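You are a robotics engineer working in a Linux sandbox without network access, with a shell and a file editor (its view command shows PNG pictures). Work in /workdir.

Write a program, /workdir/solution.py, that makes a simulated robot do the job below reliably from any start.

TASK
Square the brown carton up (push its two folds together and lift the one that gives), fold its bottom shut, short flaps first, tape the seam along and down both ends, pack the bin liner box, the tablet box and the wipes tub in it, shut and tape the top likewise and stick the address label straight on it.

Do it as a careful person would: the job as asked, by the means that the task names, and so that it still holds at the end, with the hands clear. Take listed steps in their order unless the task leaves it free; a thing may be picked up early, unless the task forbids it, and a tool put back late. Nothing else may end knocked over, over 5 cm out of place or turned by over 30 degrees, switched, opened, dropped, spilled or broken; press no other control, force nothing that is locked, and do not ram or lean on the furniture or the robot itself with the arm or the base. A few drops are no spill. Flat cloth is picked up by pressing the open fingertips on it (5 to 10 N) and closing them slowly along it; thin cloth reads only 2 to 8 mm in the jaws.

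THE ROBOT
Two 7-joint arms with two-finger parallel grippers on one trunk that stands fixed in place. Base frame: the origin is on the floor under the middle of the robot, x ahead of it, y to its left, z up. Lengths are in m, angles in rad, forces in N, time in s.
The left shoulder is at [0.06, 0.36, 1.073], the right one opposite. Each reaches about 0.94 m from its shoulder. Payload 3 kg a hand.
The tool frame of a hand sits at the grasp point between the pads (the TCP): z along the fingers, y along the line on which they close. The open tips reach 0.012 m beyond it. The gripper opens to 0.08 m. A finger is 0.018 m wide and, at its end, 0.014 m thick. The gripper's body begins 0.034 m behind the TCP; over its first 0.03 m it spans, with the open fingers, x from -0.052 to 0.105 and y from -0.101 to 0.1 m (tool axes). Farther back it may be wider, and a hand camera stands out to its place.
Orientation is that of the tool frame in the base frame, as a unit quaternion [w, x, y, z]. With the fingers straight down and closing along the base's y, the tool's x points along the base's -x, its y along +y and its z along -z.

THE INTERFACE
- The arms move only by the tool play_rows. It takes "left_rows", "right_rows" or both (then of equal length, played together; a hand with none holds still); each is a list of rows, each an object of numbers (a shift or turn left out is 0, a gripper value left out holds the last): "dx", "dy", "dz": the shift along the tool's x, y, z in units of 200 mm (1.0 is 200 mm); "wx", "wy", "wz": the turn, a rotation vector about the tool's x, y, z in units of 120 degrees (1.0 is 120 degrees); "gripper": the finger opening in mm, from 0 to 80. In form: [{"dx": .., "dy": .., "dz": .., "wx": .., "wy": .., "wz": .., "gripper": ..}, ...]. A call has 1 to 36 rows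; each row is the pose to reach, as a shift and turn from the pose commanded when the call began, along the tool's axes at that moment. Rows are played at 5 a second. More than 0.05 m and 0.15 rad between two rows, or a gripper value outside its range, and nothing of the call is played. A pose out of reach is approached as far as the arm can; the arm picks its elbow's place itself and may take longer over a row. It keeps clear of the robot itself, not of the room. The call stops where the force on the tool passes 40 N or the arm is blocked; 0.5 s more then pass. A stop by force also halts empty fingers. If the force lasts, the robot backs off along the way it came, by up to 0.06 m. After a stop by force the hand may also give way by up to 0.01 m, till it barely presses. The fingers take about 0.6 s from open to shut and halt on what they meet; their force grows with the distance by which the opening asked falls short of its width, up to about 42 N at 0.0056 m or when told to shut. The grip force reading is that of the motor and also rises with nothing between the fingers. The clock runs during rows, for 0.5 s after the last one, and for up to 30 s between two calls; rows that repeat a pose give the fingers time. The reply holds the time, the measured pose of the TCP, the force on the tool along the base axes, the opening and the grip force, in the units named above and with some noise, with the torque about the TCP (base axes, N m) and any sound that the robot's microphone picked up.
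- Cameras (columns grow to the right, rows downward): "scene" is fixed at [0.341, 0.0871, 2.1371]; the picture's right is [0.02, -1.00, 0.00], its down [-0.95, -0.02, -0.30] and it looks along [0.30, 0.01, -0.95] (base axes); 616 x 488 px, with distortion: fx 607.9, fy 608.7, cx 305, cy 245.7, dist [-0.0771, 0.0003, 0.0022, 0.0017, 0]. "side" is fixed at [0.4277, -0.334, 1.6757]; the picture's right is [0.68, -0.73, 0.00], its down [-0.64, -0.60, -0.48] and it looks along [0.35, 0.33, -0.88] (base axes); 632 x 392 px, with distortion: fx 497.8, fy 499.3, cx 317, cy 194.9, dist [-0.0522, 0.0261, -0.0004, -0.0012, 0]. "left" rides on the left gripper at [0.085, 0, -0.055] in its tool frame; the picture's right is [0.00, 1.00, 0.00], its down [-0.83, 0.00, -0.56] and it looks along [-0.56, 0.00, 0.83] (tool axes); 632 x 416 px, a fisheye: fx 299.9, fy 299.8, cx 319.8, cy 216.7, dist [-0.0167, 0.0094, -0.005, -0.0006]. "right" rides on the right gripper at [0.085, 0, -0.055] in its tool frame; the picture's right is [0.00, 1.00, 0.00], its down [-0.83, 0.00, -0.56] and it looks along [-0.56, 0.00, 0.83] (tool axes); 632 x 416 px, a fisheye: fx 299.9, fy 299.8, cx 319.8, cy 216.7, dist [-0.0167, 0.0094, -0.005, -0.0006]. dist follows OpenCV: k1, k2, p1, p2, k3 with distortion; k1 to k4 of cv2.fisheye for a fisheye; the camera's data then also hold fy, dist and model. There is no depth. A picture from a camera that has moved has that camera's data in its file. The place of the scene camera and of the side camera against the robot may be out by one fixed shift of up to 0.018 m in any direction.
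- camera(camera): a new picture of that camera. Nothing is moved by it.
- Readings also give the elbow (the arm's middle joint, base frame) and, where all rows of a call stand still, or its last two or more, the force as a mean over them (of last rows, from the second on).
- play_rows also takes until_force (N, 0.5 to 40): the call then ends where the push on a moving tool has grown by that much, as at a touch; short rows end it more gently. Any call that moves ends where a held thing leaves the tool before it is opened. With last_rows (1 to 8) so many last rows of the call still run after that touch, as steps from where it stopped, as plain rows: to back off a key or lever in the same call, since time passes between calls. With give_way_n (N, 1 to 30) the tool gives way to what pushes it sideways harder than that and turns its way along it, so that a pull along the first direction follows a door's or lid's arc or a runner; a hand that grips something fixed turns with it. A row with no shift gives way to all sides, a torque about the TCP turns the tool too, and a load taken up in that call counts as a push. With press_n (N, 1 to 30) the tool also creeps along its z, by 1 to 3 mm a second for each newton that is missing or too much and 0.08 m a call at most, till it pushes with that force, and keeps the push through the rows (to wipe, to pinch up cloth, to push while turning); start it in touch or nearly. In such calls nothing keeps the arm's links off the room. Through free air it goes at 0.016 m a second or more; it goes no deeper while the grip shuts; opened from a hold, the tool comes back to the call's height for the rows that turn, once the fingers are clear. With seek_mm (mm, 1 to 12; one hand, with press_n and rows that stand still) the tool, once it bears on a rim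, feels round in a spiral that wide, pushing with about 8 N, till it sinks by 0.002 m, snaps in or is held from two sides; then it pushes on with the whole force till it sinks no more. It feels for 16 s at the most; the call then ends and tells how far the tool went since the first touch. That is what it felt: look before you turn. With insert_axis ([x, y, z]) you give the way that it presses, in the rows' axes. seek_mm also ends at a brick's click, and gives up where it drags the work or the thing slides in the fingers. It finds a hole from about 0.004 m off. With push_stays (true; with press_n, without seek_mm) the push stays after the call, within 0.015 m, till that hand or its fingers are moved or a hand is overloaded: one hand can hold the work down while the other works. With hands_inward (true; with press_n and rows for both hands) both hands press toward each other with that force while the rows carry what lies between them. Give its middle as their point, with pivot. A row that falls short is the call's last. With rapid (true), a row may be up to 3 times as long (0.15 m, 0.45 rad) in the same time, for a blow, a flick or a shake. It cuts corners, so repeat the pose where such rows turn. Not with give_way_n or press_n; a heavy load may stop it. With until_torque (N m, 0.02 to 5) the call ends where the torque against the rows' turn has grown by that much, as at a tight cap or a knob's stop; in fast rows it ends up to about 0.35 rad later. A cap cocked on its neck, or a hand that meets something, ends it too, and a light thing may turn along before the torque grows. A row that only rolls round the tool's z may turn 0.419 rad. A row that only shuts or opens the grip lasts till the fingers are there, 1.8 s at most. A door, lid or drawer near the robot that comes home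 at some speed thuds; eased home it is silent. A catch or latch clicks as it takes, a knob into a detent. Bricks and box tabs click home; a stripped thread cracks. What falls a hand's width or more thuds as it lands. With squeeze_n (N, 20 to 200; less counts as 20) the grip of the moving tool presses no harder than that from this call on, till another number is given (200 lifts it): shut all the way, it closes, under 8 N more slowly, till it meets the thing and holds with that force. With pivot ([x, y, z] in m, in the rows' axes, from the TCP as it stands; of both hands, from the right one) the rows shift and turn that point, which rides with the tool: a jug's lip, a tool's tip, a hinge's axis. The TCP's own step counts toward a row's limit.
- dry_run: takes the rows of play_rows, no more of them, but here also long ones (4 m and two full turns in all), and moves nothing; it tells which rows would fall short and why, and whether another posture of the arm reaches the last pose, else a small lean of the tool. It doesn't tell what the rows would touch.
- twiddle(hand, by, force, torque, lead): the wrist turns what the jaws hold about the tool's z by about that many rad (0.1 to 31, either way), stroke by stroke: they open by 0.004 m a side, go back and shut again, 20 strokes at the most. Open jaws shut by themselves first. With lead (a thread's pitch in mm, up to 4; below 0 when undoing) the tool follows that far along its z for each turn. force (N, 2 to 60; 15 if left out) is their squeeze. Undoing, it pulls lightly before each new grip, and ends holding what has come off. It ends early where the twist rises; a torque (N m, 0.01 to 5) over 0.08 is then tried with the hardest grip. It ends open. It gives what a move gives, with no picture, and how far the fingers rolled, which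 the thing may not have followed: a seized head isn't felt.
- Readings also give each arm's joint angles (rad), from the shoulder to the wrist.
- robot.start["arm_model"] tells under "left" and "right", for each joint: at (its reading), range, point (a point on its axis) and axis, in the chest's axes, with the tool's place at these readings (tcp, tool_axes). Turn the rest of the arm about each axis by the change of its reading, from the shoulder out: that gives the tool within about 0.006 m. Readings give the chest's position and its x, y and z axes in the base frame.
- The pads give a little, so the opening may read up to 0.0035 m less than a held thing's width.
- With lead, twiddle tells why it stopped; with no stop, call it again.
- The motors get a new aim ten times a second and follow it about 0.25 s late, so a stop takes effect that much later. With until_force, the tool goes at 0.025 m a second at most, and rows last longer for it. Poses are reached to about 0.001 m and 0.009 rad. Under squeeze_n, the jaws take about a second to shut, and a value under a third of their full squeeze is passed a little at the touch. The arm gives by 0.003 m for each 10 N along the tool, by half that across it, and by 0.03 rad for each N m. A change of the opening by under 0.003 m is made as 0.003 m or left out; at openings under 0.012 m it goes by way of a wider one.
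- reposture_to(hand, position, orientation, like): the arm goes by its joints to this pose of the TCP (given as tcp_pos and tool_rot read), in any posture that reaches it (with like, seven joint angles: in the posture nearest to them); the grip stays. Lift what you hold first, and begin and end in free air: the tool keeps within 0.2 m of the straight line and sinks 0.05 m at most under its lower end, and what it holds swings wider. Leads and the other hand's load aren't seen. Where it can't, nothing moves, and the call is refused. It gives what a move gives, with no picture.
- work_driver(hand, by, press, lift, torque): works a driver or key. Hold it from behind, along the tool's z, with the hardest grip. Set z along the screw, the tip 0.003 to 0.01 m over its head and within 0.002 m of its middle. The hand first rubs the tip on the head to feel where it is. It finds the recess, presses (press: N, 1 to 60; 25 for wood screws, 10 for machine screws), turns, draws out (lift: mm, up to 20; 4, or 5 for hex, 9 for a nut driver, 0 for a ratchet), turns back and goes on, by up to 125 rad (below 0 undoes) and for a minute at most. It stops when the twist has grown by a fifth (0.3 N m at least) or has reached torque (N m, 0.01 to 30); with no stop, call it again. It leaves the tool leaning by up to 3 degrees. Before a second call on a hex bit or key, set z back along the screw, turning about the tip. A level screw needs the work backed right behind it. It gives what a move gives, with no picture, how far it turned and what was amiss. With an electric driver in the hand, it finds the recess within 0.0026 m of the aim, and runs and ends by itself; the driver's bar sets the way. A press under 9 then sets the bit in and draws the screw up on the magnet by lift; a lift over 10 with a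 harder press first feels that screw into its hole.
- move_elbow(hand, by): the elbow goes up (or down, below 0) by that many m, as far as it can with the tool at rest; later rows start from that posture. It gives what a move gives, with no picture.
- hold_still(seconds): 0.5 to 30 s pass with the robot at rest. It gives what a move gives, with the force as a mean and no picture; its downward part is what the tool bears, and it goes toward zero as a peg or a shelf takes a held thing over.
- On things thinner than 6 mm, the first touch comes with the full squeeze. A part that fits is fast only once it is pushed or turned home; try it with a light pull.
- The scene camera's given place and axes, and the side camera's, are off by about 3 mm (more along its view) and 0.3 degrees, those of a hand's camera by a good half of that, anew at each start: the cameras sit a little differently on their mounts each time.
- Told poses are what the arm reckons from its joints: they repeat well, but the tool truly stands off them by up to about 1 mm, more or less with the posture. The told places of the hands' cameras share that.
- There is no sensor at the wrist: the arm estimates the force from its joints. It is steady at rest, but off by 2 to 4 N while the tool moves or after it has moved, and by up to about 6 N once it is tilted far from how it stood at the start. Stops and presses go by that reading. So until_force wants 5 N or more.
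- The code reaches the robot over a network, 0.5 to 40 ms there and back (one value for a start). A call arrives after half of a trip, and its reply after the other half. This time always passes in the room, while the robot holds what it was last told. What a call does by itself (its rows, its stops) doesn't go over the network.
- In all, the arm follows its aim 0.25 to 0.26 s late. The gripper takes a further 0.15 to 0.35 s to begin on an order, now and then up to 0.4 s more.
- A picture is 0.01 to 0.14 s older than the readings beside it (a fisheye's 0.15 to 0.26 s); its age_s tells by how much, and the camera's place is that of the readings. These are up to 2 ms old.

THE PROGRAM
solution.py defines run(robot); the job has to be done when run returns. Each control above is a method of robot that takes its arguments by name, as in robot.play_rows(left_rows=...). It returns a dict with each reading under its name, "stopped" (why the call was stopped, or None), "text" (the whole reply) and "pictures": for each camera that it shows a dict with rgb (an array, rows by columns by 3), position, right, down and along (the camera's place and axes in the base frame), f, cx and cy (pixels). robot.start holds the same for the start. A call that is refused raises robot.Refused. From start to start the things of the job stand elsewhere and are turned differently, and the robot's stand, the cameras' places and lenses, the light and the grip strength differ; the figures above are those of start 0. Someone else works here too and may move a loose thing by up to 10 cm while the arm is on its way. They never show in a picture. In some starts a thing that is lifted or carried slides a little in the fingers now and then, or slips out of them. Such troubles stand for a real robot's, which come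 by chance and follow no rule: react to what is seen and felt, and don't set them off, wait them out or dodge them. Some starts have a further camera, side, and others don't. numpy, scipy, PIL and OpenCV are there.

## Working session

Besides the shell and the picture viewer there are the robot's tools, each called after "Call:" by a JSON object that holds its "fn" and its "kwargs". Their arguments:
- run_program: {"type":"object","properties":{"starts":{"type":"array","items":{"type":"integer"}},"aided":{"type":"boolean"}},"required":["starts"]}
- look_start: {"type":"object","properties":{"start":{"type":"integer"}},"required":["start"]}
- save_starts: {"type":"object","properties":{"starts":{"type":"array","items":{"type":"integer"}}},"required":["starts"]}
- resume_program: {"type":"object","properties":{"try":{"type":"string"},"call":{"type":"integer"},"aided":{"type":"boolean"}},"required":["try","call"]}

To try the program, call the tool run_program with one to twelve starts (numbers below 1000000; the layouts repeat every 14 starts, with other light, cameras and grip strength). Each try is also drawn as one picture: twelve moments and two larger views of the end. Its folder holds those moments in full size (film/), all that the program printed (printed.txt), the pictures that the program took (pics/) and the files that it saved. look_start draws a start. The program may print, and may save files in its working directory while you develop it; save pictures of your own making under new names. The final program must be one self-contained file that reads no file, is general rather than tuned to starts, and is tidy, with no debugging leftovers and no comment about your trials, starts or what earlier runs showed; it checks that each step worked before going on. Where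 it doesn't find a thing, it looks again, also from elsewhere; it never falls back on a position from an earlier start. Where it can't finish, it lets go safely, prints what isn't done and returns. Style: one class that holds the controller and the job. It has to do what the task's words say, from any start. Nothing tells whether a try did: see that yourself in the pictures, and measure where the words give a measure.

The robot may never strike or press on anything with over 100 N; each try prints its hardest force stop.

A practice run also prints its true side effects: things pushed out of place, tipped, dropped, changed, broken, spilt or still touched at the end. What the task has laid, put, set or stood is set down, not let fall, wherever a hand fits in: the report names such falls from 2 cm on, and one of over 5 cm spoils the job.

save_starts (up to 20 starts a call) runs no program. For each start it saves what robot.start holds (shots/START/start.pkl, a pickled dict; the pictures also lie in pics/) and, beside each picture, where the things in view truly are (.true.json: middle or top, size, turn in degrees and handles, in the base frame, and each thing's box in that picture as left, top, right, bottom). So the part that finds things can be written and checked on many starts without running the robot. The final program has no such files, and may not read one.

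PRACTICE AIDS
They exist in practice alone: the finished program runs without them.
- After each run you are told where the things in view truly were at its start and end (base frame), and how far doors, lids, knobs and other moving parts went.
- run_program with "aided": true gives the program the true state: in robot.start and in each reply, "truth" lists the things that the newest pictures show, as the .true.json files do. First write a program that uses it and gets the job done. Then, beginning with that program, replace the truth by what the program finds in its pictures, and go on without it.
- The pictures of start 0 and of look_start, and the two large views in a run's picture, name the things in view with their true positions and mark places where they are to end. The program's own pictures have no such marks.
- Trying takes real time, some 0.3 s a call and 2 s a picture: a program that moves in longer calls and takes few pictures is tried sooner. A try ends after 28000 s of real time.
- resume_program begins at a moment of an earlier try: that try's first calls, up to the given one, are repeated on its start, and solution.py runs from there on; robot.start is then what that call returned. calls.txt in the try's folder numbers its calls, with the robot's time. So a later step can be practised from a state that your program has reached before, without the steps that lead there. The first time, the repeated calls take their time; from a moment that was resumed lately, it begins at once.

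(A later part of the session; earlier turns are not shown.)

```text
truly, at the start (base frame, m): brown carton middle [0.683, 0.018, 0.752], turned -90.0 degrees; bin liner box middle [0.695, 0.217, 0.772], turned -25.0 degrees; brown carton inside top [0.639, 0.019, 0.828], turned -90.0 degrees; tablet box middle [0.757, 0.425, 0.775], turned -90.0 degrees; wipes tub middle [0.592, 0.198, 0.785], turned 127.0 degrees; address label middle [0.875, 0.31, 0.825], turned -90.0 degrees; brown carton back bottom flap middle [0.594, -0.131, 0.761], turned to 0.0 degrees (shut 90.0, open 0.0); brown carton back wall middle [0.683, -0.131, 0.761], turned to 178.0 degrees (shut 90.0, open 0.0); brown carton back top flap middle [0.771, -0.132, 0.761], turned to 0.0 degrees (shut 90.0, open 0.0); brown carton front bottom flap middle [0.595, 0.019, 0.752], turned to 0.0 degrees (shut 90.0, open 0.0); brown carton left bottom flap middle [0.599, 0.054, 0.758], turned to 0.0 degrees (shut 90.0, open 0.0); brown carton left wall middle [0.684, 0.054, 0.758], turned to 2.0 degrees (shut 90.0, open 0.0); brown carton front top flap middle [0.772, 0.018, 0.752], turned to 0.0 degrees (shut 90.0, open 0.0); red tape gun middle [0.749, -0.386, 0.779], turned 10.0 degrees; brown carton left top flap middle [0.769, 0.053, 0.758], turned to 0.0 degrees (shut 90.0, open 0.0)
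truly, at the end (base frame, m): brown carton middle [0.667, -0.168, 0.802], turned -179.0 degrees; bin liner box middle [0.601, -0.105, 0.78], turned 91.0 degrees; brown carton inside top [0.666, -0.092, 0.758], turned -179.0 degrees; tablet box middle [0.675, -0.121, 0.778], turned -89.0 degrees; wipes tub middle [0.664, -0.049, 0.789], turned -142.0 degrees; address label middle [0.656, -0.055, 0.855], turned -89.0 degrees; brown carton back top flap middle [0.662, -0.053, 0.853], turned to 90.0 degrees (shut 90.0, open 0.0); brown carton front top flap middle [0.666, -0.13, 0.853], turned to 90.0 degrees (shut 90.0, open 0.0); brown carton back wall middle [0.662, -0.015, 0.802], turned to 91.2 degrees (shut 90.0, open 0.0); brown carton right top flap middle [0.59, -0.092, 0.849], turned to 89.7 degrees (shut 90.0, open 0.0); brown carton left top flap middle [0.738, -0.091, 0.849], turned to 89.7 degrees (shut 90.0, open 0.0); red tape gun middle [0.751, -0.383, 0.779], turned 11.0 degrees; brown carton right wall middle [0.552, -0.093, 0.802], turned to 88.8 degrees (shut 90.0, open 0.0); brown carton back bottom flap middle [0.662, -0.053, 0.752], turned to 90.0 degrees (shut 90.0, open 0.0); brown carton left wall middle [0.776, -0.09, 0.802], turned to 88.8 degrees (shut 90.0, open 0.0); brown carton front bottom flap middle [0.666, -0.13, 0.752], turned to 90.0 degrees (shut 90.0, open 0.0)
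truly, parts that move: brown carton back bottom flap turns from 90 (shut) to 0 (open) degrees: 0 at the start, -74.8 to 90.3 on the way, 90 at the end; brown carton back wall turns from 90 (shut) to 0 (open) degrees: 178 at the start, 45.9 to 178 on the way, 91.2 at the end; brown carton back top flap turns from 90 (shut) to 0 (open) degrees: 0 at the start, -73.8 to 90.3 on the way, 90 at the end; brown carton front bottom flap turns from 90 (shut) to 0 (open) degrees: 0 at the start, -75.2 to 90.3 on the way, 90 at the end; brown carton left bottom flap turns from 90 (shut) to 0 (open) degrees: 0 at the start, -0.8 to 107.2 on the way, 89.7 at the end; brown carton left wall turns from 90 (shut) to 0 (open) degrees: 2 at the start, 2 to 134.1 on the way, 88.8 at the end; brown carton front top flap turns from 90 (shut) to 0 (open) degrees: 0 at the start, -74.6 to 90.1 on the way, 90 at the end; brown carton left top flap turns from 90 (shut) to 0 (open) degrees: 0 at the start, 0 to 107.5 on the way, 89.7 at the end
The carton is packed, taped and labelled.

start 124: the program ran to its end; ended at 898 s after 376 calls; force stops 0; side effects: none; picture: runs/088_start124/film.png
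truly, at the start (base frame, m): brown carton middle [0.688, 0.049, 0.752], turned -94.0 degrees; bin liner box middle [0.84, 0.412, 0.772], turned -102.0 degrees; brown carton inside top [0.643, 0.052, 0.828], turned -94.0 degrees; tablet box middle [0.767, 0.232, 0.775], turned -97.0 degrees; wipes tub middle [0.628, 0.227, 0.785], turned -112.0 degrees; address label middle [0.917, 0.241, 0.825], turned -97.0 degrees; brown carton right bottom flap middle [0.59, -0.13, 0.754], turned to -0.0 degrees (shut 90.0, open 0.0); brown carton back bottom flap middle [0.589, -0.094, 0.761], turned to 0.0 degrees (shut 90.0, open 0.0); brown carton right wall middle [0.675, -0.136, 0.754], turned to 2.0 degrees (shut 90.0, open 0.0); brown carton back wall middle [0.677, -0.1, 0.761], turned to 178.0 degrees (shut 90.0, open 0.0); brown carton right top flap middle [0.76, -0.141, 0.754], turned to -0.0 degrees (shut 90.0, open 0.0); brown carton back top flap middle [0.766, -0.106, 0.761], turned to 0.0 degrees (shut 90.0, open 0.0); brown carton front bottom flap middle [0.599, 0.055, 0.752], turned to 0.0 degrees (shut 90.0, open 0.0); brown carton left bottom flap middle [0.605, 0.09, 0.758], turned to 0.0 degrees (shut 90.0, open 0.0); brown carton left wall middle [0.69, 0.084, 0.758], turned to 2.0 degrees (shut 90.0, open 0.0); red tape gun middle [0.789, -0.383, 0.779], turned 6.0 degrees
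truly, at the end (base frame, m): brown carton middle [0.665, -0.131, 0.802], turned -178.0 degrees; bin liner box middle [0.599, -0.069, 0.78], turned 92.0 degrees; brown carton inside top [0.662, -0.054, 0.758], turned -178.0 degrees; tablet box middle [0.674, -0.082, 0.778], turned -87.0 degrees; wipes tub middle [0.659, -0.012, 0.789], turned -25.0 degrees; address label middle [0.653, -0.02, 0.855], turned -88.0 degrees; brown carton back top flap middle [0.659, -0.016, 0.853], turned to 90.2 degrees (shut 90.0, open 0.0); brown carton front top flap middle [0.663, -0.093, 0.853], turned to 90.2 degrees (shut 90.0, open 0.0); brown carton back wall middle [0.658, 0.022, 0.802], turned to 90.5 degrees (shut 90.0, open 0.0); brown carton right top flap middle [0.588, -0.057, 0.849], turned to 89.9 degrees (shut 90.0, open 0.0); brown carton left top flap middle [0.735, -0.052, 0.849], turned to 89.9 degrees (shut 90.0, open 0.0); brown carton right wall middle [0.549, -0.059, 0.802], turned to 89.5 degrees (shut 90.0, open 0.0); brown carton left wall middle [0.773, -0.05, 0.802], turned to 89.5 degrees (shut 90.0, open 0.0); brown carton back bottom flap middle [0.659, -0.016, 0.752], turned to 90.0 degrees (shut 90.0, open 0.0); brown carton front bottom flap middle [0.663, -0.093, 0.752], turned to 90.0 degrees (shut 90.0, open 0.0); brown carton right bottom flap middle [0.588, -0.057, 0.755], turned to 89.7 degrees (shut 90.0, open 0.0)
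truly, parts that move: brown carton right bottom flap turns from 90 (shut) to 0 (open) degrees: -0 at the start, -0 to 106.9 on the way, 89.7 at the end; brown carton back bottom flap turns from 90 (shut) to 0 (open) degrees: 0 at the start, -74.5 to 90.3 on the way, 90 at the end; brown carton right wall turns from 90 (shut) to 0 (open) degrees: 2 at the start, 2 to 134.6 on the way, 89.5 at the end; brown carton back wall turns from 90 (shut) to 0 (open) degrees: 178 at the start, 45.4 to 178 on the way, 90.5 at the end; brown carton right top flap turns from 90 (shut) to 0 (open) degrees: -0 at the start, -0 to 107.9 on the way, 89.9 at the end; brown carton back top flap turns from 90 (shut) to 0 (open) degrees: 0 at the start, -74.8 to 90.3 on the way, 90.2 at the end; brown carton front bottom flap turns from 90 (shut) to 0 (open) degrees: 0 at the start, -75.2 to 90.3 on the way, 90 at the end; brown carton left bottom flap turns from 90 (shut) to 0 (open) degrees: 0 at the start, 0 to 107.3 on the way, 89.7 at the end
The carton is packed, taped and labelled.
```

```bash
cd /workdir/dev; ls; wc -l p/*.py; awk 'length($0)>120 {print FILENAME": "FNR}' p/*.py; cat mk.py; cat fin.py
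```

```text
a.py
col.py
ctl.py
data
ds.py
e1.py
ed.py
fake.py
fin.py
final_085.py
gl.sh
hook.py
kin.py
last.sh
lg.sh
lib.py
m.py
m0.png
m1.png
m2.png
mk.py
mk.sh
mont.py
p
p_bak_084
pl.sh
reflow.py
st_far.py
st_fit.py
st_lat.py
st_near.sh
t.py
t_cal.py
t_cov.py
t_gun.py
t_gun2.py
t_hold.py
t_ik.py
t_lab.py
t_mc.py
t_mc2.py
t_pk.py
t_r.py
t_r2.py
t_slot.py
t_st.py
t_st2.py
t_tab.py
t_tub.py
t_tub2.py
top.py
u.py
v.png
v_tmp.py
vt.py
x_drag.py
x_drop.py
x_edge.py
x_edge2.py
x_goods.py
x_label.py
x_look.py
x_near.py
x_rec.py
x_snap.py
x_wall.py
  500 p/a_head.py
  231 p/b_ctl.py
  189 p/c_goods.py
  187 p/d_square.py
   97 p/e_flaps.py
  231 p/f_tape.py
   75 p/g_label.py
   61 p/z_run.py
 1571 total
"""mk.py [last] [run_dir first] | mk.py final"""
import sys,glob,pickle,base64
src=''.join(open(f).read() for f in sorted(glob.glob('/workdir/dev/p/*.py')))
a=sys.argv[1:]
if a[:1]==['final']: open('/workdir/solution.py','w').write(src); sys.exit()
exp=''
if a and a[0].endswith('.py'): exp='\n'+open('/workdir/dev/'+a[0]).read(); a=a[1:]
last=int(a[0]) if a else 99; first=0; state=None; call=0
if len(a)>1:
    first=int(a[2]); call,st=pickle.load(open(f'{a[1]}/stage{first}.pkl','rb')); state=base64.b64encode(pickle.dumps(st)).decode(); print('resume at call',call)
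open('/workdir/solution.py','w').write(src+f'\nHOOKLINE={src.count(chr(10))}; FIRST={first}; LAST={last}; CALL0={call}; STATE={state!r}\n'+open('/workdir/dev/hook.py').read()+exp)
"""fin.py RUNPREFIX starts... : contact sheet of the tape checks and the label in unaided runs"""
import sys,glob,json,cv2,numpy as np
rows=[]
for d in sys.argv[1:]:
    d='/workdir/runs/'+d
    fs=sorted(glob.glob(d+'/pics/*.png'))
    js=[json.load(open(f[:-4]+'.json')) for f in fs]
    near=[i for i,(f,j) in enumerate(zip(fs,js)) if i>3 and f.endswith('right.png') and j['position'][0]<0.455 and j['position'][1]>-0.2 and fs[i+1].endswith('right.png') and js[i+1]['position'][0]>0.78]
    bot=[i for i in near if js[i]['position'][2]>1.05]; top=[i for i in near if js[i]['position'][2]<=1.05]
    print(d[-12:],len(bot),len(top),len(fs))
    t=[]
    def crop(i,box):
        im=cv2.imread(fs[i])[box[1]:box[3],box[0]:box[2]]; return cv2.resize(im,(250,200),interpolation=cv2.INTER_AREA)
    for g in (bot,top):
        if g: t+=[crop(g[-1],(130,30,480,310)),crop(g[-1]+1,(130,30,480,310))]
        else: t+=[np.zeros((200,250,3),np.uint8)]*2
    last=sorted(glob.glob(d+'/film/*.png'))[-1]; im=cv2.imread(last); h,w=im.shape[:2]
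    t.append(cv2.resize(im[int(h*.3):int(h*.8),int(w*.3):int(w*.8)],(250,200),interpolation=cv2.INTER_AREA))
    r=np.hstack(t); cv2.putText(r,d.split('start')[-1],(4,18),0,0.6,(0,0,255),2); rows.append(r)
cv2.imwrite('/workdir/dev/v.png',np.vstack(rows))
```

```bash
cd /workdir; ls; ls -d tries/* 2>/dev/null | tail -15
```

```text
dev
pics
runs
shots
solution.py
start0
```

```bash
cd /workdir/dev; cat p/a_head.py
```

```text
"""Square, tape, pack, shut and label a carton with two arms and their hand cameras.

Lengths are in metres and angles in degrees. A pose is a pair (position, axes) in the base frame.
A place on the table is an array (x, y, yaw, ...); that of a loose thing goes on with its length, width and height.
"""
import itertools

import cv2
import numpy as np
from scipy.spatial.transform import Rotation

LEFT, RIGHT = "left", "right"
SIDE = {LEFT: 1, RIGHT: -1}
SHOULDER = {hand: np.array([0.06, 0.36 * side, 1.073]) for hand, side in SIDE.items()}
X, Y, UP = np.eye(3)
DOWN = np.diag([-1.0, 1.0, -1.0])
TIP = (-0.009, 0, 0.012)  # The edge of the fingertips that faces away from the camera, in the tool's axes.
TABLE = 0.75
BENCH_X = 0.66

# The carton, measured between its creases.
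LENGTH, WIDTH, WALL, FLAP, CARD = 0.22, 0.15, 0.101, 0.076, 0.0035
HALF_LENGTH, HALF_WIDTH, HALF_TUBE = LENGTH / 2 + CARD, WIDTH / 2 + CARD, WALL / 2 + FLAP

# Colours as (hue, tolerance of the hue, least saturation).
COLOURS = {"brown": (32, 12, 0.21), "amber": (32, 12, 0.57), "red": (0, 14, 0.4),
           "green": (135, 30, 0.33), "blue": (215, 22, 0.36), "yellow": (52, 9, 0.42)}
LINER, TABLET, TUB, LABEL, GUN = "bin liner box", "tablet box", "wipes tub", "address label", "tape gun"
# Length, width and height of each thing: as it should stand, then as it may lie after a fall.
SIZES = {LINER: [(0.105, 0.045, 0.045), (0.045, 0.045, 0.105)],
         TUB: [(0.048, 0.048, 0.071), (0.044, 0.044, 0.071), (0.061, 0.046, 0.046)],
         TABLET: [(0.075, 0.042, 0.05), (0.075, 0.05, 0.042), (0.05, 0.042, 0.075)],
         LABEL: [(0.114, 0.076, 0.075)], GUN: [(0.307, 0.125, 0.058)]}
# How each is packed: how far left, the lean of the hand, and slots to try, each how far near and how much tilted.
PACKING = {LINER: (-0.012, 24, np.array([(0.061, 32)])),
           TABLET: (-0.028, 28, np.array([(-0.012, -5), (0.061, 32), (-0.061, -32)])),
           TUB: (0.039, 0, np.array([(0, 0), (-0.061, -28), (0.061, 28)]))}
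# The tape gun in its own axes (ahead, left, up, from the handle's middle), and how the hand takes it.
ROLLER, ROLL, GUN_HOLD = np.array([(0.235, -0.034, 0.001), (0.126, 0.025, 0.0), (0.058, 0.001, 0.0)])
TONES = {LINER: "green", TABLET: "blue", TUB: "tub", LABEL: "label", GUN: "red"}


def unit(v):
    return np.asarray(v, float) / np.linalg.norm(v)


def sin(degrees):
    return np.sin(np.radians(degrees))


def cos(degrees):
    return np.cos(np.radians(degrees))


def heading(yaw):
    return np.array([cos(yaw), sin(yaw), 0.0])


def wrap(degrees, period=360):
    return (degrees + period / 2) % period - period / 2


def spot(place, z=TABLE):
    return np.array([place[0], place[1], z])


def turn(axis, degrees):
    return Rotation.from_rotvec(np.asarray(axis) * np.radians(degrees)).as_matrix()


def facing(z, x):
    """Axes with the given z and with x as near to the given one as it can be."""
    z = unit(z)
    x = unit(x - z * np.dot(x, z))
    return np.column_stack([x, np.cross(z, x), z])


def shifted(pose, by):
    return pose[0] + by, pose[1]


def split(hand, axes):
    """Axes as a lean from straight down and a twist within the range of that hand's wrist."""
    _, _, z, w = Rotation.from_matrix(axes @ DOWN).as_quat()
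    twist = SIDE[hand] * (110 - (110 - SIDE[hand] * np.degrees(2 * np.arctan2(z, w))) % 360)
    lean = Rotation.from_matrix(axes @ DOWN @ turn(UP, -twist)).as_rotvec(degrees=True)
    return np.array([lean[0], lean[1], twist])


def join(angles):
    return Rotation.from_rotvec([angles[0], angles[1], 0], degrees=True).as_matrix() @ turn(UP, angles[2]) @ DOWN


def block(centre, *edges):
    """The corners of the solid that these three edges span."""
    return centre + np.array(list(itertools.product((-0.5, 0.5), repeat=3))) @ np.array(edges)


def drum(foot, radius, height):
    ring = foot + radius * np.array([heading(a) for a in range(0, 360, 12)])
    return np.vstack([ring, ring + UP * height])


def thing_shape(name, place):
    """The convex solids that show the colour of a thing."""
    ahead, left = heading(place[2]), heading(place[2] + 90)
    if name == GUN:
        return [block(spot(place, 0.779) + ahead * 0.005, ahead * 0.13, left * 0.022, UP * 0.03),
                drum(spot(place, 0.808) + ahead * 0.126 + left * 0.025, 0.035, 0.001)]
    length, width, height = place[3:]
    if name == TUB and length > height:
        return [spot(place, TABLE + 0.023) + drum(-UP * length / 2, 0.023, length) @ facing(ahead, left).T]
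    if name == TUB:
        return [np.vstack([drum(spot(place), 0.022, 0), drum(spot(place, TABLE + height - 0.01), width / 2, 0.01)])]
    if name == LABEL:
        return [block(spot(place, TABLE + height), ahead * length, left * width, UP * 0.0004)]
    return [block(spot(place, TABLE + height / 2), ahead * length, left * width, UP * height)]


def gun_frame(place):
    """The origin and axes of the gun lying anyhow; place holds that origin and a rotation vector."""
    return place[:3], Rotation.from_rotvec(place[3:], degrees=True).as_matrix()


def gun_shape(place):
    """The gun's handle, roll and roller."""
    origin, axes = gun_frame(place)
    parts = [block(X * 0.005, X * 0.13, Y * 0.021, UP * 0.029), drum(ROLL - UP * 0.025, 0.053, 0.053),
             drum(ROLLER - UP * 0.025, 0.012, 0.048)]
    return [origin + part @ axes.T for part in parts]


def handle_shape(hold, pose):
    """The gun's handle in a hand; hold is where the hand is along and above it, its pitch, and two sideways errors."""
    axes = pose[1] @ DOWN @ turn(Y, -hold[2]) @ turn(UP, hold[4])
    middle = pose[0] + axes @ (0.0105 - hold[0], hold[3], -hold[1])
    sizes = ((0.124, 0.022, 0.021), (0.124, 0.016, 0.029), (0.13, 0.016, 0.021))
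    return [np.vstack([block(middle, *(axes * size).T) for size in sizes])]


def tube_shape(place):
    """The lying carton; place holds its middle, the way to the fold that gives and how far it is opened."""
    across, axis = heading(place[2]), heading(place[2] + 90)
    rise, face = across * cos(place[3]) + UP * sin(place[3]), across * sin(place[3]) - UP * cos(place[3])
    middle = spot(place, TABLE + CARD) + UP * WIDTH / 2 * sin(place[3])
    solids = []
    for side in (1, -1):
        for way, span, out, offset, reach in ((across, LENGTH, UP, rise * WIDTH, HALF_TUBE),
                                              (rise, WIDTH, face, across * LENGTH, HALF_TUBE - 0.004)):
            centre = middle + side * (offset + out * CARD) / 2
            solids += [block(centre, way * span, axis * WALL, out * CARD),
                       block(centre, way * (span - 0.006), axis * 2 * reach, out * CARD)]
    return solids


def carton_shape(place, top):
    """The standing carton; place holds its middle, yaw and shear and how far four flaps are folded in."""
    ahead, left = heading(place[2]), heading(place[2] + 90 + place[3])
    solids = [block(spot(place, (TABLE + top) / 2), ahead * 2 * HALF_LENGTH, left * 2 * HALF_WIDTH, UP * (top - TABLE))]
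    flaps = [(left, WIDTH, ahead * 0.214, 0), (-left, WIDTH, ahead * 0.214, 0),
             (ahead, LENGTH, left * 0.144, 0.004), (-ahead, LENGTH, left * 0.144, 0.004)]
    for (out, span, crease, sunk), angle in zip(flaps, place[4:]):
        leaf, face = UP * cos(angle) - out * sin(angle), UP * sin(angle) + out * cos(angle)
        hinge = spot(place, top - sunk) + out * (span + CARD) / 2
        solids.append(block(hinge + leaf * FLAP / 2, crease, leaf * FLAP, face * CARD))
    return solids


def rays(picture, pixels):
    """Directions in the base frame that these pixels of a fisheye picture look along."""
    offset = (np.asarray(pixels, float) - (picture["cx"], picture["cy"])) / (picture["f"], picture["fy"])
    radius = angle = np.hypot(*offset.T) + 1e-9
    for _ in range(5):
        angle = radius / np.polyval([*picture["dist"][::-1], 1], angle ** 2)
    local = np.column_stack([offset * (np.sin(angle) / radius)[:, None], np.cos(angle)])
    return local @ picture["axes"]


def pixels_of(picture, points):
    local = (points - picture["position"]) @ picture["axes"].T
    radius = np.hypot(*local[:, :2].T) + 1e-9
    angle = np.arctan2(radius, local[:, 2])
    scale = angle * np.polyval([*picture["dist"][::-1], 1], angle ** 2) / radius
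    return local[:, :2] * scale[:, None] * (picture["f"], picture["fy"]) + (picture["cx"], picture["cy"])


def ground(picture, pixels, z):
    """Where these pixels meet the level plane at height z."""
    direction = rays(picture, pixels)
    return picture["position"] + direction * ((z - picture["position"][2]) / np.minimum(direction[:, 2:], -1e-6))


def develop(picture):
    """Add white-balanced colours to a picture, and the part that the hand itself doesn't hide."""
    rgb = cv2.GaussianBlur(picture["rgb"].astype(np.float32), (0, 0), 0.7) + 1
    level = rgb.mean(2, keepdims=True)
    grey = (level[..., 0] > 0.7 * np.percentile(level, 60)) & (np.abs(rgb / level - 1).max(2) < 0.15)
    rows, columns = np.indices(grey.shape)
    below, aside = rows - picture["cy"], np.abs(columns - picture["cx"])
    free = (np.hypot(below, aside) < 300) & (below < 170) & ((below < 62) | (aside < 88)) & (rows > 1)
    hsv = cv2.cvtColor(rgb / np.median(rgb[grey], 0), cv2.COLOR_RGB2HSV)
    axes = np.array([picture["right"], picture["down"], picture["along"]])
    return {**picture, "axes": axes, "hsv": hsv, "free": free}


def remounted(picture, mount):
    """The picture with its camera turned and shifted on its mount."""
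    return {**picture, "position": picture["position"] + mount[3:] @ picture["axes"],
            "axes": Rotation.from_rotvec(mount[:3], degrees=True).as_matrix() @ picture["axes"]}


def filled(mask, least=30):
    """The convex hulls of the larger patches of a mask."""
    result = np.zeros(mask.shape, np.uint8)
    for contour in cv2.findContours(mask.astype(np.uint8), cv2.RETR_EXTERNAL, cv2.CHAIN_APPROX_SIMPLE)[0]:
        if cv2.contourArea(contour) > least:
            cv2.fillConvexPoly(result, cv2.convexHull(contour), 1)
    return result > 0


def paint(picture, colour):
    """The mask of a colour. The label is what is pale on the dark feeder; the tub is yellow, with a pale lid."""
    hue, saturation, value = cv2.split(picture["hsv"])
    pale = (saturation < 0.15) & (value > 0.5)
    if colour == "pale":
        return pale
    if colour == "label":
        rows, columns = np.nonzero(picture["free"] & (value < 0.62) & (saturation < 0.55))
        over = on_table(ground(picture, np.column_stack([columns, rows]), TABLE), 0.05)
        dark = np.zeros(hue.shape, bool)
        dark[rows[over], columns[over]] = True
        return filled(dark, 1200) & pale & (value > 0.8)
    if colour == "tub":
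        side = filled(paint(picture, "yellow"))
        distance = cv2.distanceTransform(np.uint8(~side), cv2.DIST_L2, 3)
        near, around = (pale & (distance < reach) for reach in (30, 90))
        if not near.any():
            return side
        tub = cv2.erode(np.uint8(side | (near & (value > 0.95 * np.percentile(value[near], 95)))), np.ones((3, 3)))
        rest = ~side & (~pale | (distance > 130) | (value < np.median(value[around])))
        rest = cv2.erode(np.uint8(rest), np.ones((7, 7)))
        return filled(cv2.watershed(cv2.GaussianBlur(picture["rgb"], (0, 0), 0.7), np.int32(2 * tub + rest)) == 2)
    middle, tolerance, least = COLOURS[colour]
    least += 0.28 * np.maximum(0.9 - value, 0) * (colour in ("brown", "amber"))
    return (np.abs(wrap(hue - middle)) < tolerance) & (saturation > least) & (value > 0.16)


def sample(picture, points):
    """Hue, saturation and value where these points show."""
    pixels = np.float32(pixels_of(picture, np.array(points)))
    return cv2.remap(picture["hsv"], pixels[None], None, cv2.INTER_LINEAR)[0].T


def on_table(points, margin=0.0):
    return np.all(np.abs(points[:, :2] - (0.92, -0.095)) < np.array([0.38, 0.655]) - margin, axis=1)


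def patches(picture, mask, z):
    """The middles of the largest patches of a mask that lie over the table, if they are at height z."""
    _, _, stats, middles = cv2.connectedComponentsWithStats((mask & picture["free"]).astype(np.uint8))
    order = [i for i in np.argsort(-stats[:, cv2.CC_STAT_AREA]) if i and stats[i, cv2.CC_STAT_AREA] > 60]
    points = ground(picture, middles[order].reshape(-1, 2), z)
    return points[on_table(points)][:2]


def miss(picture, directions, solids):
    """By how many pixels each direction misses the solids; below zero inside their outline."""
    least = np.ones(len(directions))
    for corners in solids:
        seen = corners - picture["position"]
        local = seen @ facing(seen.mean(0), picture["axes"][0])
        ring = seen[cv2.convexHull((local[:, :2] / local[:, 2:]).astype(np.float32), returnPoints=False)[:, 0]]
        normals = np.cross(ring, np.roll(ring, 1, 0))
        normals /= np.linalg.norm(normals, axis=1, keepdims=True) + 1e-12
        least = np.minimum(least, (directions @ normals.T).max(1))
    return least * picture["f"]


def match(pictures, masks, shape, guesses, spread, reach=25):
    """Fit the outline of shape(place, picture) to the masks. Gives the best place and its score, up to 1."""
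    views = []
    for picture, mask in zip(pictures, masks):
        contours = cv2.findContours(mask.astype(np.uint8), cv2.RETR_EXTERNAL, cv2.CHAIN_APPROX_NONE)[0]
        contours = [c for c in contours if len(c) > 24]
        solid = cv2.drawContours(np.zeros(mask.shape, np.uint8), contours, -1, 1, cv2.FILLED)
        edge = np.vstack([np.zeros((0, 2), int)] + [c[::2, 0] for c in contours])
        grid = np.argwhere(picture["free"][::3, ::3])[:, ::-1] * 3
        views.append((picture, rays(picture, edge[picture["free"][edge[:, 1], edge[:, 0]]]),
                      rays(picture, grid), solid[grid[:, 1], grid[:, 0]]))

    def errors(place, margin, near):
        return np.concatenate([miss(p, edge, shape(place, p)) for p, edge in near]) + 0.5 + 0.3 * margin

    def refine(guess):
        near = [(p, edge[np.abs(miss(p, edge, shape(guess, p))) < 60]) for p, edge, _, _ in views]
        change, nudges = np.zeros(len(guess) + 1), np.eye(len(guess) + 1)
        for scale in np.geomspace(reach, 1.2, 16):
            error, *nudged = [errors(guess + c[:-1] * spread, c[-1], near) for c in (change, *(change + 0.01 * nudges))]
            slopes = (np.array(nudged) - error) / 0.01
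            weighted = slopes * 0.1 / (1 + (error / scale) ** 2) ** 2
            change -= np.linalg.solve(weighted @ slopes.T + nudges, weighted @ error + change)
        return guess + change[:-1] * spread

    def score(place):
        gaps = np.concatenate([miss(p, grid, shape(place, p)) for p, _, grid, _ in views])
        shown = np.concatenate([view[3] for view in views])
        inner, outer = shown[(gaps < -1.5) & (gaps > -8)], shown[(gaps > 1.5) & (gaps < 8)]
        return inner.mean() - outer.mean() if min(len(inner), len(outer)) > 15 else 0.0

    places = [refine(guess) for guess in np.array(guesses, float)]
    return max([(None, 0.0)] + [(place, score(place)) for place in places], key=lambda result: result[1])


def match_gun(pictures):
    """Try the gun in every attitude wherever red shows in several pictures, and fit the likeliest."""
    def votes(colour, points):
        count = 0
        for picture, shares in zip(pictures, blurred[colour]):
            columns, rows = pixels_of(picture, points.reshape(-1, 3)).astype(int).T
            count += shares[rows.clip(0, shares.shape[0] - 1), columns.clip(0, shares.shape[1] - 1)]
        return count.reshape(points.shape[:-1]) * (points[..., 2] > TABLE - 0.01)

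    masks = {colour: [paint(picture, colour) & picture["free"] for picture in pictures] for colour in ("red", "amber")}
    blurred = {colour: [cv2.GaussianBlur(np.float32(mask), (0, 0), 4) for mask in masks[colour]] for colour in masks}
    middles = [point for z in np.arange(0.76, 1.02, 0.015) for p, red in zip(pictures, masks["red"])
               for point in patches(p, red, z)]
    middles = np.unique(np.round(np.reshape(middles, (-1, 3)), 2), axis=0)
    angles = list(itertools.product(range(0, 360, 30), range(-80, 81, 16), range(0, 360, 12)))
    turns = Rotation.from_euler("xyz", angles, degrees=True)
    handle, rim = (part @ turns.inv().as_matrix() for part in (np.outer(np.linspace(-0.055, 0.055, 5), X),
                                                               np.vstack([drum(ROLL, 0.044, 0)[:30:6], ROLLER])))
    guesses = []
    for middle in middles[np.argsort(-votes("red", middles))[:40]]:
        worth = votes("red", middle + handle).mean(1) + votes("amber", middle + rim).mean(1)
        guesses += [(worth[i], *middle, *turns[i].as_rotvec(degrees=True)) for i in np.argsort(-worth)[:3]]
    return match(pictures, [red | amber for red, amber in zip(*masks.values())], lambda place, _: gun_shape(place),
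                 [guess[1:] for guess in sorted(guesses)[-12:]], np.array([0.02] * 3 + [15] * 3))


def lattice(*limits):
    return np.array(list(itertools.product(*(np.linspace(a, b, int((b - a) / 0.012) + 2) for a, b in limits))))


BODY = np.vstack([lattice((-0.021, 0.021), (-0.101, 0.101), (-0.05, -0.034)),
                  lattice((-0.03, 0.03), (-0.101, 0.101), (-0.105, -0.055)),
                  lattice((-0.052, -0.028), (-0.016, 0.016), (-0.078, -0.045)),
                  lattice((0.07, 0.105), (-0.012, 0.012), (-0.08, -0.048)),
                  *(drum(-UP * z, 0.046, -0.02) for z in (0.11, 0.15, 0.19))])
FINGER = np.vstack([lattice((-0.009, 0.009), (0, 0.014), (-0.01, 0.012)),
                    lattice((-0.009, 0.009), (0, 0.026), (-0.034, -0.016))])


def hand_points(pose, opening):
    finger = FINGER + Y * opening / 2
    return pose[0] + np.vstack([BODY, finger, finger * (1, -1, 1)]) @ pose[1].T


def footprints(name, place):
    """Upright boxes (middle, yaw, half length, half width, height) that hold a thing."""
    if name == GUN:
        parts = [(0.005, 0, 0.066, 0.012, 0.045), (0.126, 0.025, 0.05, 0.05, 0.06), (0.2, -0.01, 0.05, 0.04, 0.06)]
    elif name == LABEL:
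        parts = [(0.015, 0, 0.073, 0.06, 0.078)]
    else:
        parts = [(0, 0, place[3] / 2, place[4] / 2, place[5])]
    return [(spot(place) + heading(place[2]) * u + heading(place[2] + 90) * v, place[2], *rest)
            for u, v, *rest in parts]


def outline(place):
    """Points all over the foot of a thing."""
    return spot(place) + lattice(*((-size / 2, size / 2) for size in place[3:5]), (0, 0)) @ turn(UP, -place[2])


def room(points, boxes):
    """The least distance of the points from the boxes; below zero if one is inside."""
    least = 1.0
    for middle, yaw, *half_sizes in boxes:
        beyond = np.abs((points - middle) @ turn(UP, yaw)) - half_sizes
        least = min(least, (np.linalg.norm(np.maximum(beyond, 0), axis=1) + np.minimum(beyond.max(1), 0)).min())
    return least


def wrist(hand, pose):
    """Where the forearm ends; that is beside the axis of the hand, on the side of the shoulder."""
    flange = pose[0] - 0.21 * pose[1][:, 2]
    return flange + 0.088 * facing(pose[1][:, 2], SHOULDER[hand] - flange)[:, 0]


def stretch(hand, pose):
    """How far the wrist is from the shoulder: the arm is straight at 0.72. Gives 1 if the wrist can't turn so far."""
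    x, y, _ = pose[0] - 0.21 * pose[1][:, 2] - SHOULDER[hand]
    roll = SIDE[hand] * (split(hand, pose[1])[2] - np.degrees(np.arctan2(y, x)))
    return np.linalg.norm(wrist(hand, pose) - SHOULDER[hand]) if -210 < roll < 110 else 1.0


def lifted(hand, pose, height):
    """The pose raised to that height, or as far towards it as the arm reaches."""
    poses = [shifted(pose, UP * rise) for rise in np.linspace(max(height - pose[0][2], 0), 0, 10)]
    return next((pose for pose in poses if stretch(hand, pose) < 0.718), poses[0])


def leaning(out, degrees, camera=1):
    """Axes of a hand that leans towards out, with its camera on that side or, at -1, on the other."""
    return facing(-UP * cos(degrees) - out * sin(degrees), camera * (out * cos(degrees) - UP * sin(degrees)))


def held_at(point, axes, part):
    """The pose that brings a part of the hand, given in the tool's axes, to a point."""
    return point - axes @ part, axes


def touching(point, normal, axes):
    """The pose that sets the foremost corners of the shut fingertips on a point of a face."""
    corners = np.array([(x, y, 0.012) for x in (-0.009, 0.009) for y in (-0.014, 0.014)])
    depth = corners @ axes.T @ normal
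    return held_at(point, axes, corners[depth < depth.min() + 1e-4].mean(0))


def fingertips_on(point):
    """Poses in many attitudes that set the shut fingertips down on a point."""
    leans = range(-45, 46, 15)
    return [touching(point, UP, join(angles)) for angles in itertools.product(leans, leans, range(0, 360, 30))]


def backstop_pose(fold, across, lean, height=None):
    """The open fingertips stand against the fold of the lying carton that doesn't give."""
    height = 0.002 + 0.018 * sin(lean) if height is None else height
    return held_at(fold + UP * height, leaning(-across, lean, -1), (0.009, 0, 0.012))


def hook_pose(fold, across, angle, inset=0.0):
    """One open finger hooks the fold that gives, with the carton opened by this angle."""
    ahead = np.cross(UP, across) * -np.sign(across[1])
    lean, radius = np.interp(angle, (6, 25), (18, 26)), WIDTH - inset
    along, back = ahead * sin(lean) - UP * cos(lean), -ahead * cos(lean) - UP * sin(lean)
    x, outward = back * cos(28) - across * sin(28), across * cos(28) + back * sin(28)
    reach = LENGTH + radius * cos(angle) + CARD * sin(angle) * (angle < 90)
    height = radius * sin(angle) + np.interp(angle, (15, 40), (0.01, 0.007)) - 0.08 * sin(28) * sin(lean)
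    return fold + across * reach + UP * height - x * 0.009 - outward * 0.04 - along * 0.012, facing(along, x)


def clasp_poses(middle, axis, half_span, pitch, lean):
    """The fingertips of both hands face each other along the axis, pitched about it."""
    return {hand: held_at(middle + axis * side * half_span, turn(axis, pitch) @ leaning(axis * side, lean), TIP)
            for hand, side in SIDE.items()}


def grasp_pose(place, grip):
    """A grip is (twist against the thing, lean, sideways tilt, shift along the thing, depth below its top)."""
    twist, lean, tilt, shift, depth = grip
    along = heading(place[2] + twist)
    return spot(place, TABLE + place[5] - depth) + along * shift, turn(along, tilt) @ leaning(along, lean, -1)


def grip_width(place, grip):
    return place[3 if grip[0] % 180 == 90 else 4]


def is_tipped(name, place):
    return abs(place[5] - SIZES[name][0][2]) > 0.015


def righted(place, grip):
    """The place and grip of a thing after a quarter turn about the line that the jaws close on."""
    twist, lean, tilt, shift, depth = grip
    return (np.r_[place[:2], place[2] + twist, place[:2:-1]],
            (0, lean - 90, tilt, depth - place[5] / 2, place[3] / 2 - shift))


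def gun_grips(home):
    """Ways to take a fallen gun: the hand's pose in the gun's axes, the opening, a cost, and where to set it down.

    Lying flat it goes straight home; upside down it is stood on its edge; from its edge it is tipped flat.
    Where the wrist can't turn so far, the gun is first taken the other way round and laid in a better direction.
    """
    level = turn(UP, home[2])
    for tilt, flip in itertools.product(range(-30, 31, 10), (0, 180)):
        axes = turn(X, tilt + flip) @ turn(UP, 180) @ DOWN
        yield (X * 0.05, axes), 0.045, 12 + (tilt / 6) ** 2, (np.array([0.7, -0.39, 0.779]), turn(UP, 130) @ DOWN)
    for pitch, tilt, along in itertools.product((-15, 0, 15), range(-30, 31, 10), (0.055, 0.025)):
        axes, cost = turn(Y, pitch) @ DOWN, abs(pitch) / 20 + (tilt / 12) ** 2 + (along < 0.04)
        yield (X * along, turn(X, tilt) @ axes), 0.045, cost, (spot(home, 0.779) + level[:, 0] * along, level @ axes)
        if along < 0.04:
            on_edge = np.array([0.64, -0.38, 0.895]), facing(heading(40), UP + heading(130) * 0.9)
            yield (X * along, turn(X, tilt + 180) @ axes), 0.045, cost, on_edge
    for yaw, tilt, side in itertools.product(range(0, 360, 10), (-12, 0, 12), (1, -1)):
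        axes = turn(UP, yaw) @ turn(X, tilt + 90 * side) @ DOWN
        tipping = np.array([0.74, -0.42, 0.83]), turn(X, 45 * side) @ DOWN
        yield (ROLL - axes[:, 2] * 0.028, axes), 0.08, (tilt / 8) ** 2, tipping


def label_pose(tips, ahead, pitch):
    return held_at(tips, facing(ahead * cos(pitch) - UP * sin(pitch), np.cross(UP, ahead)), (0, 0, 0.012))


def tries(trouble, count=3):
    """Count attempts; a loop over them that isn't left early ends in this trouble."""
    yield from range(count)
    raise RuntimeError(trouble)
```

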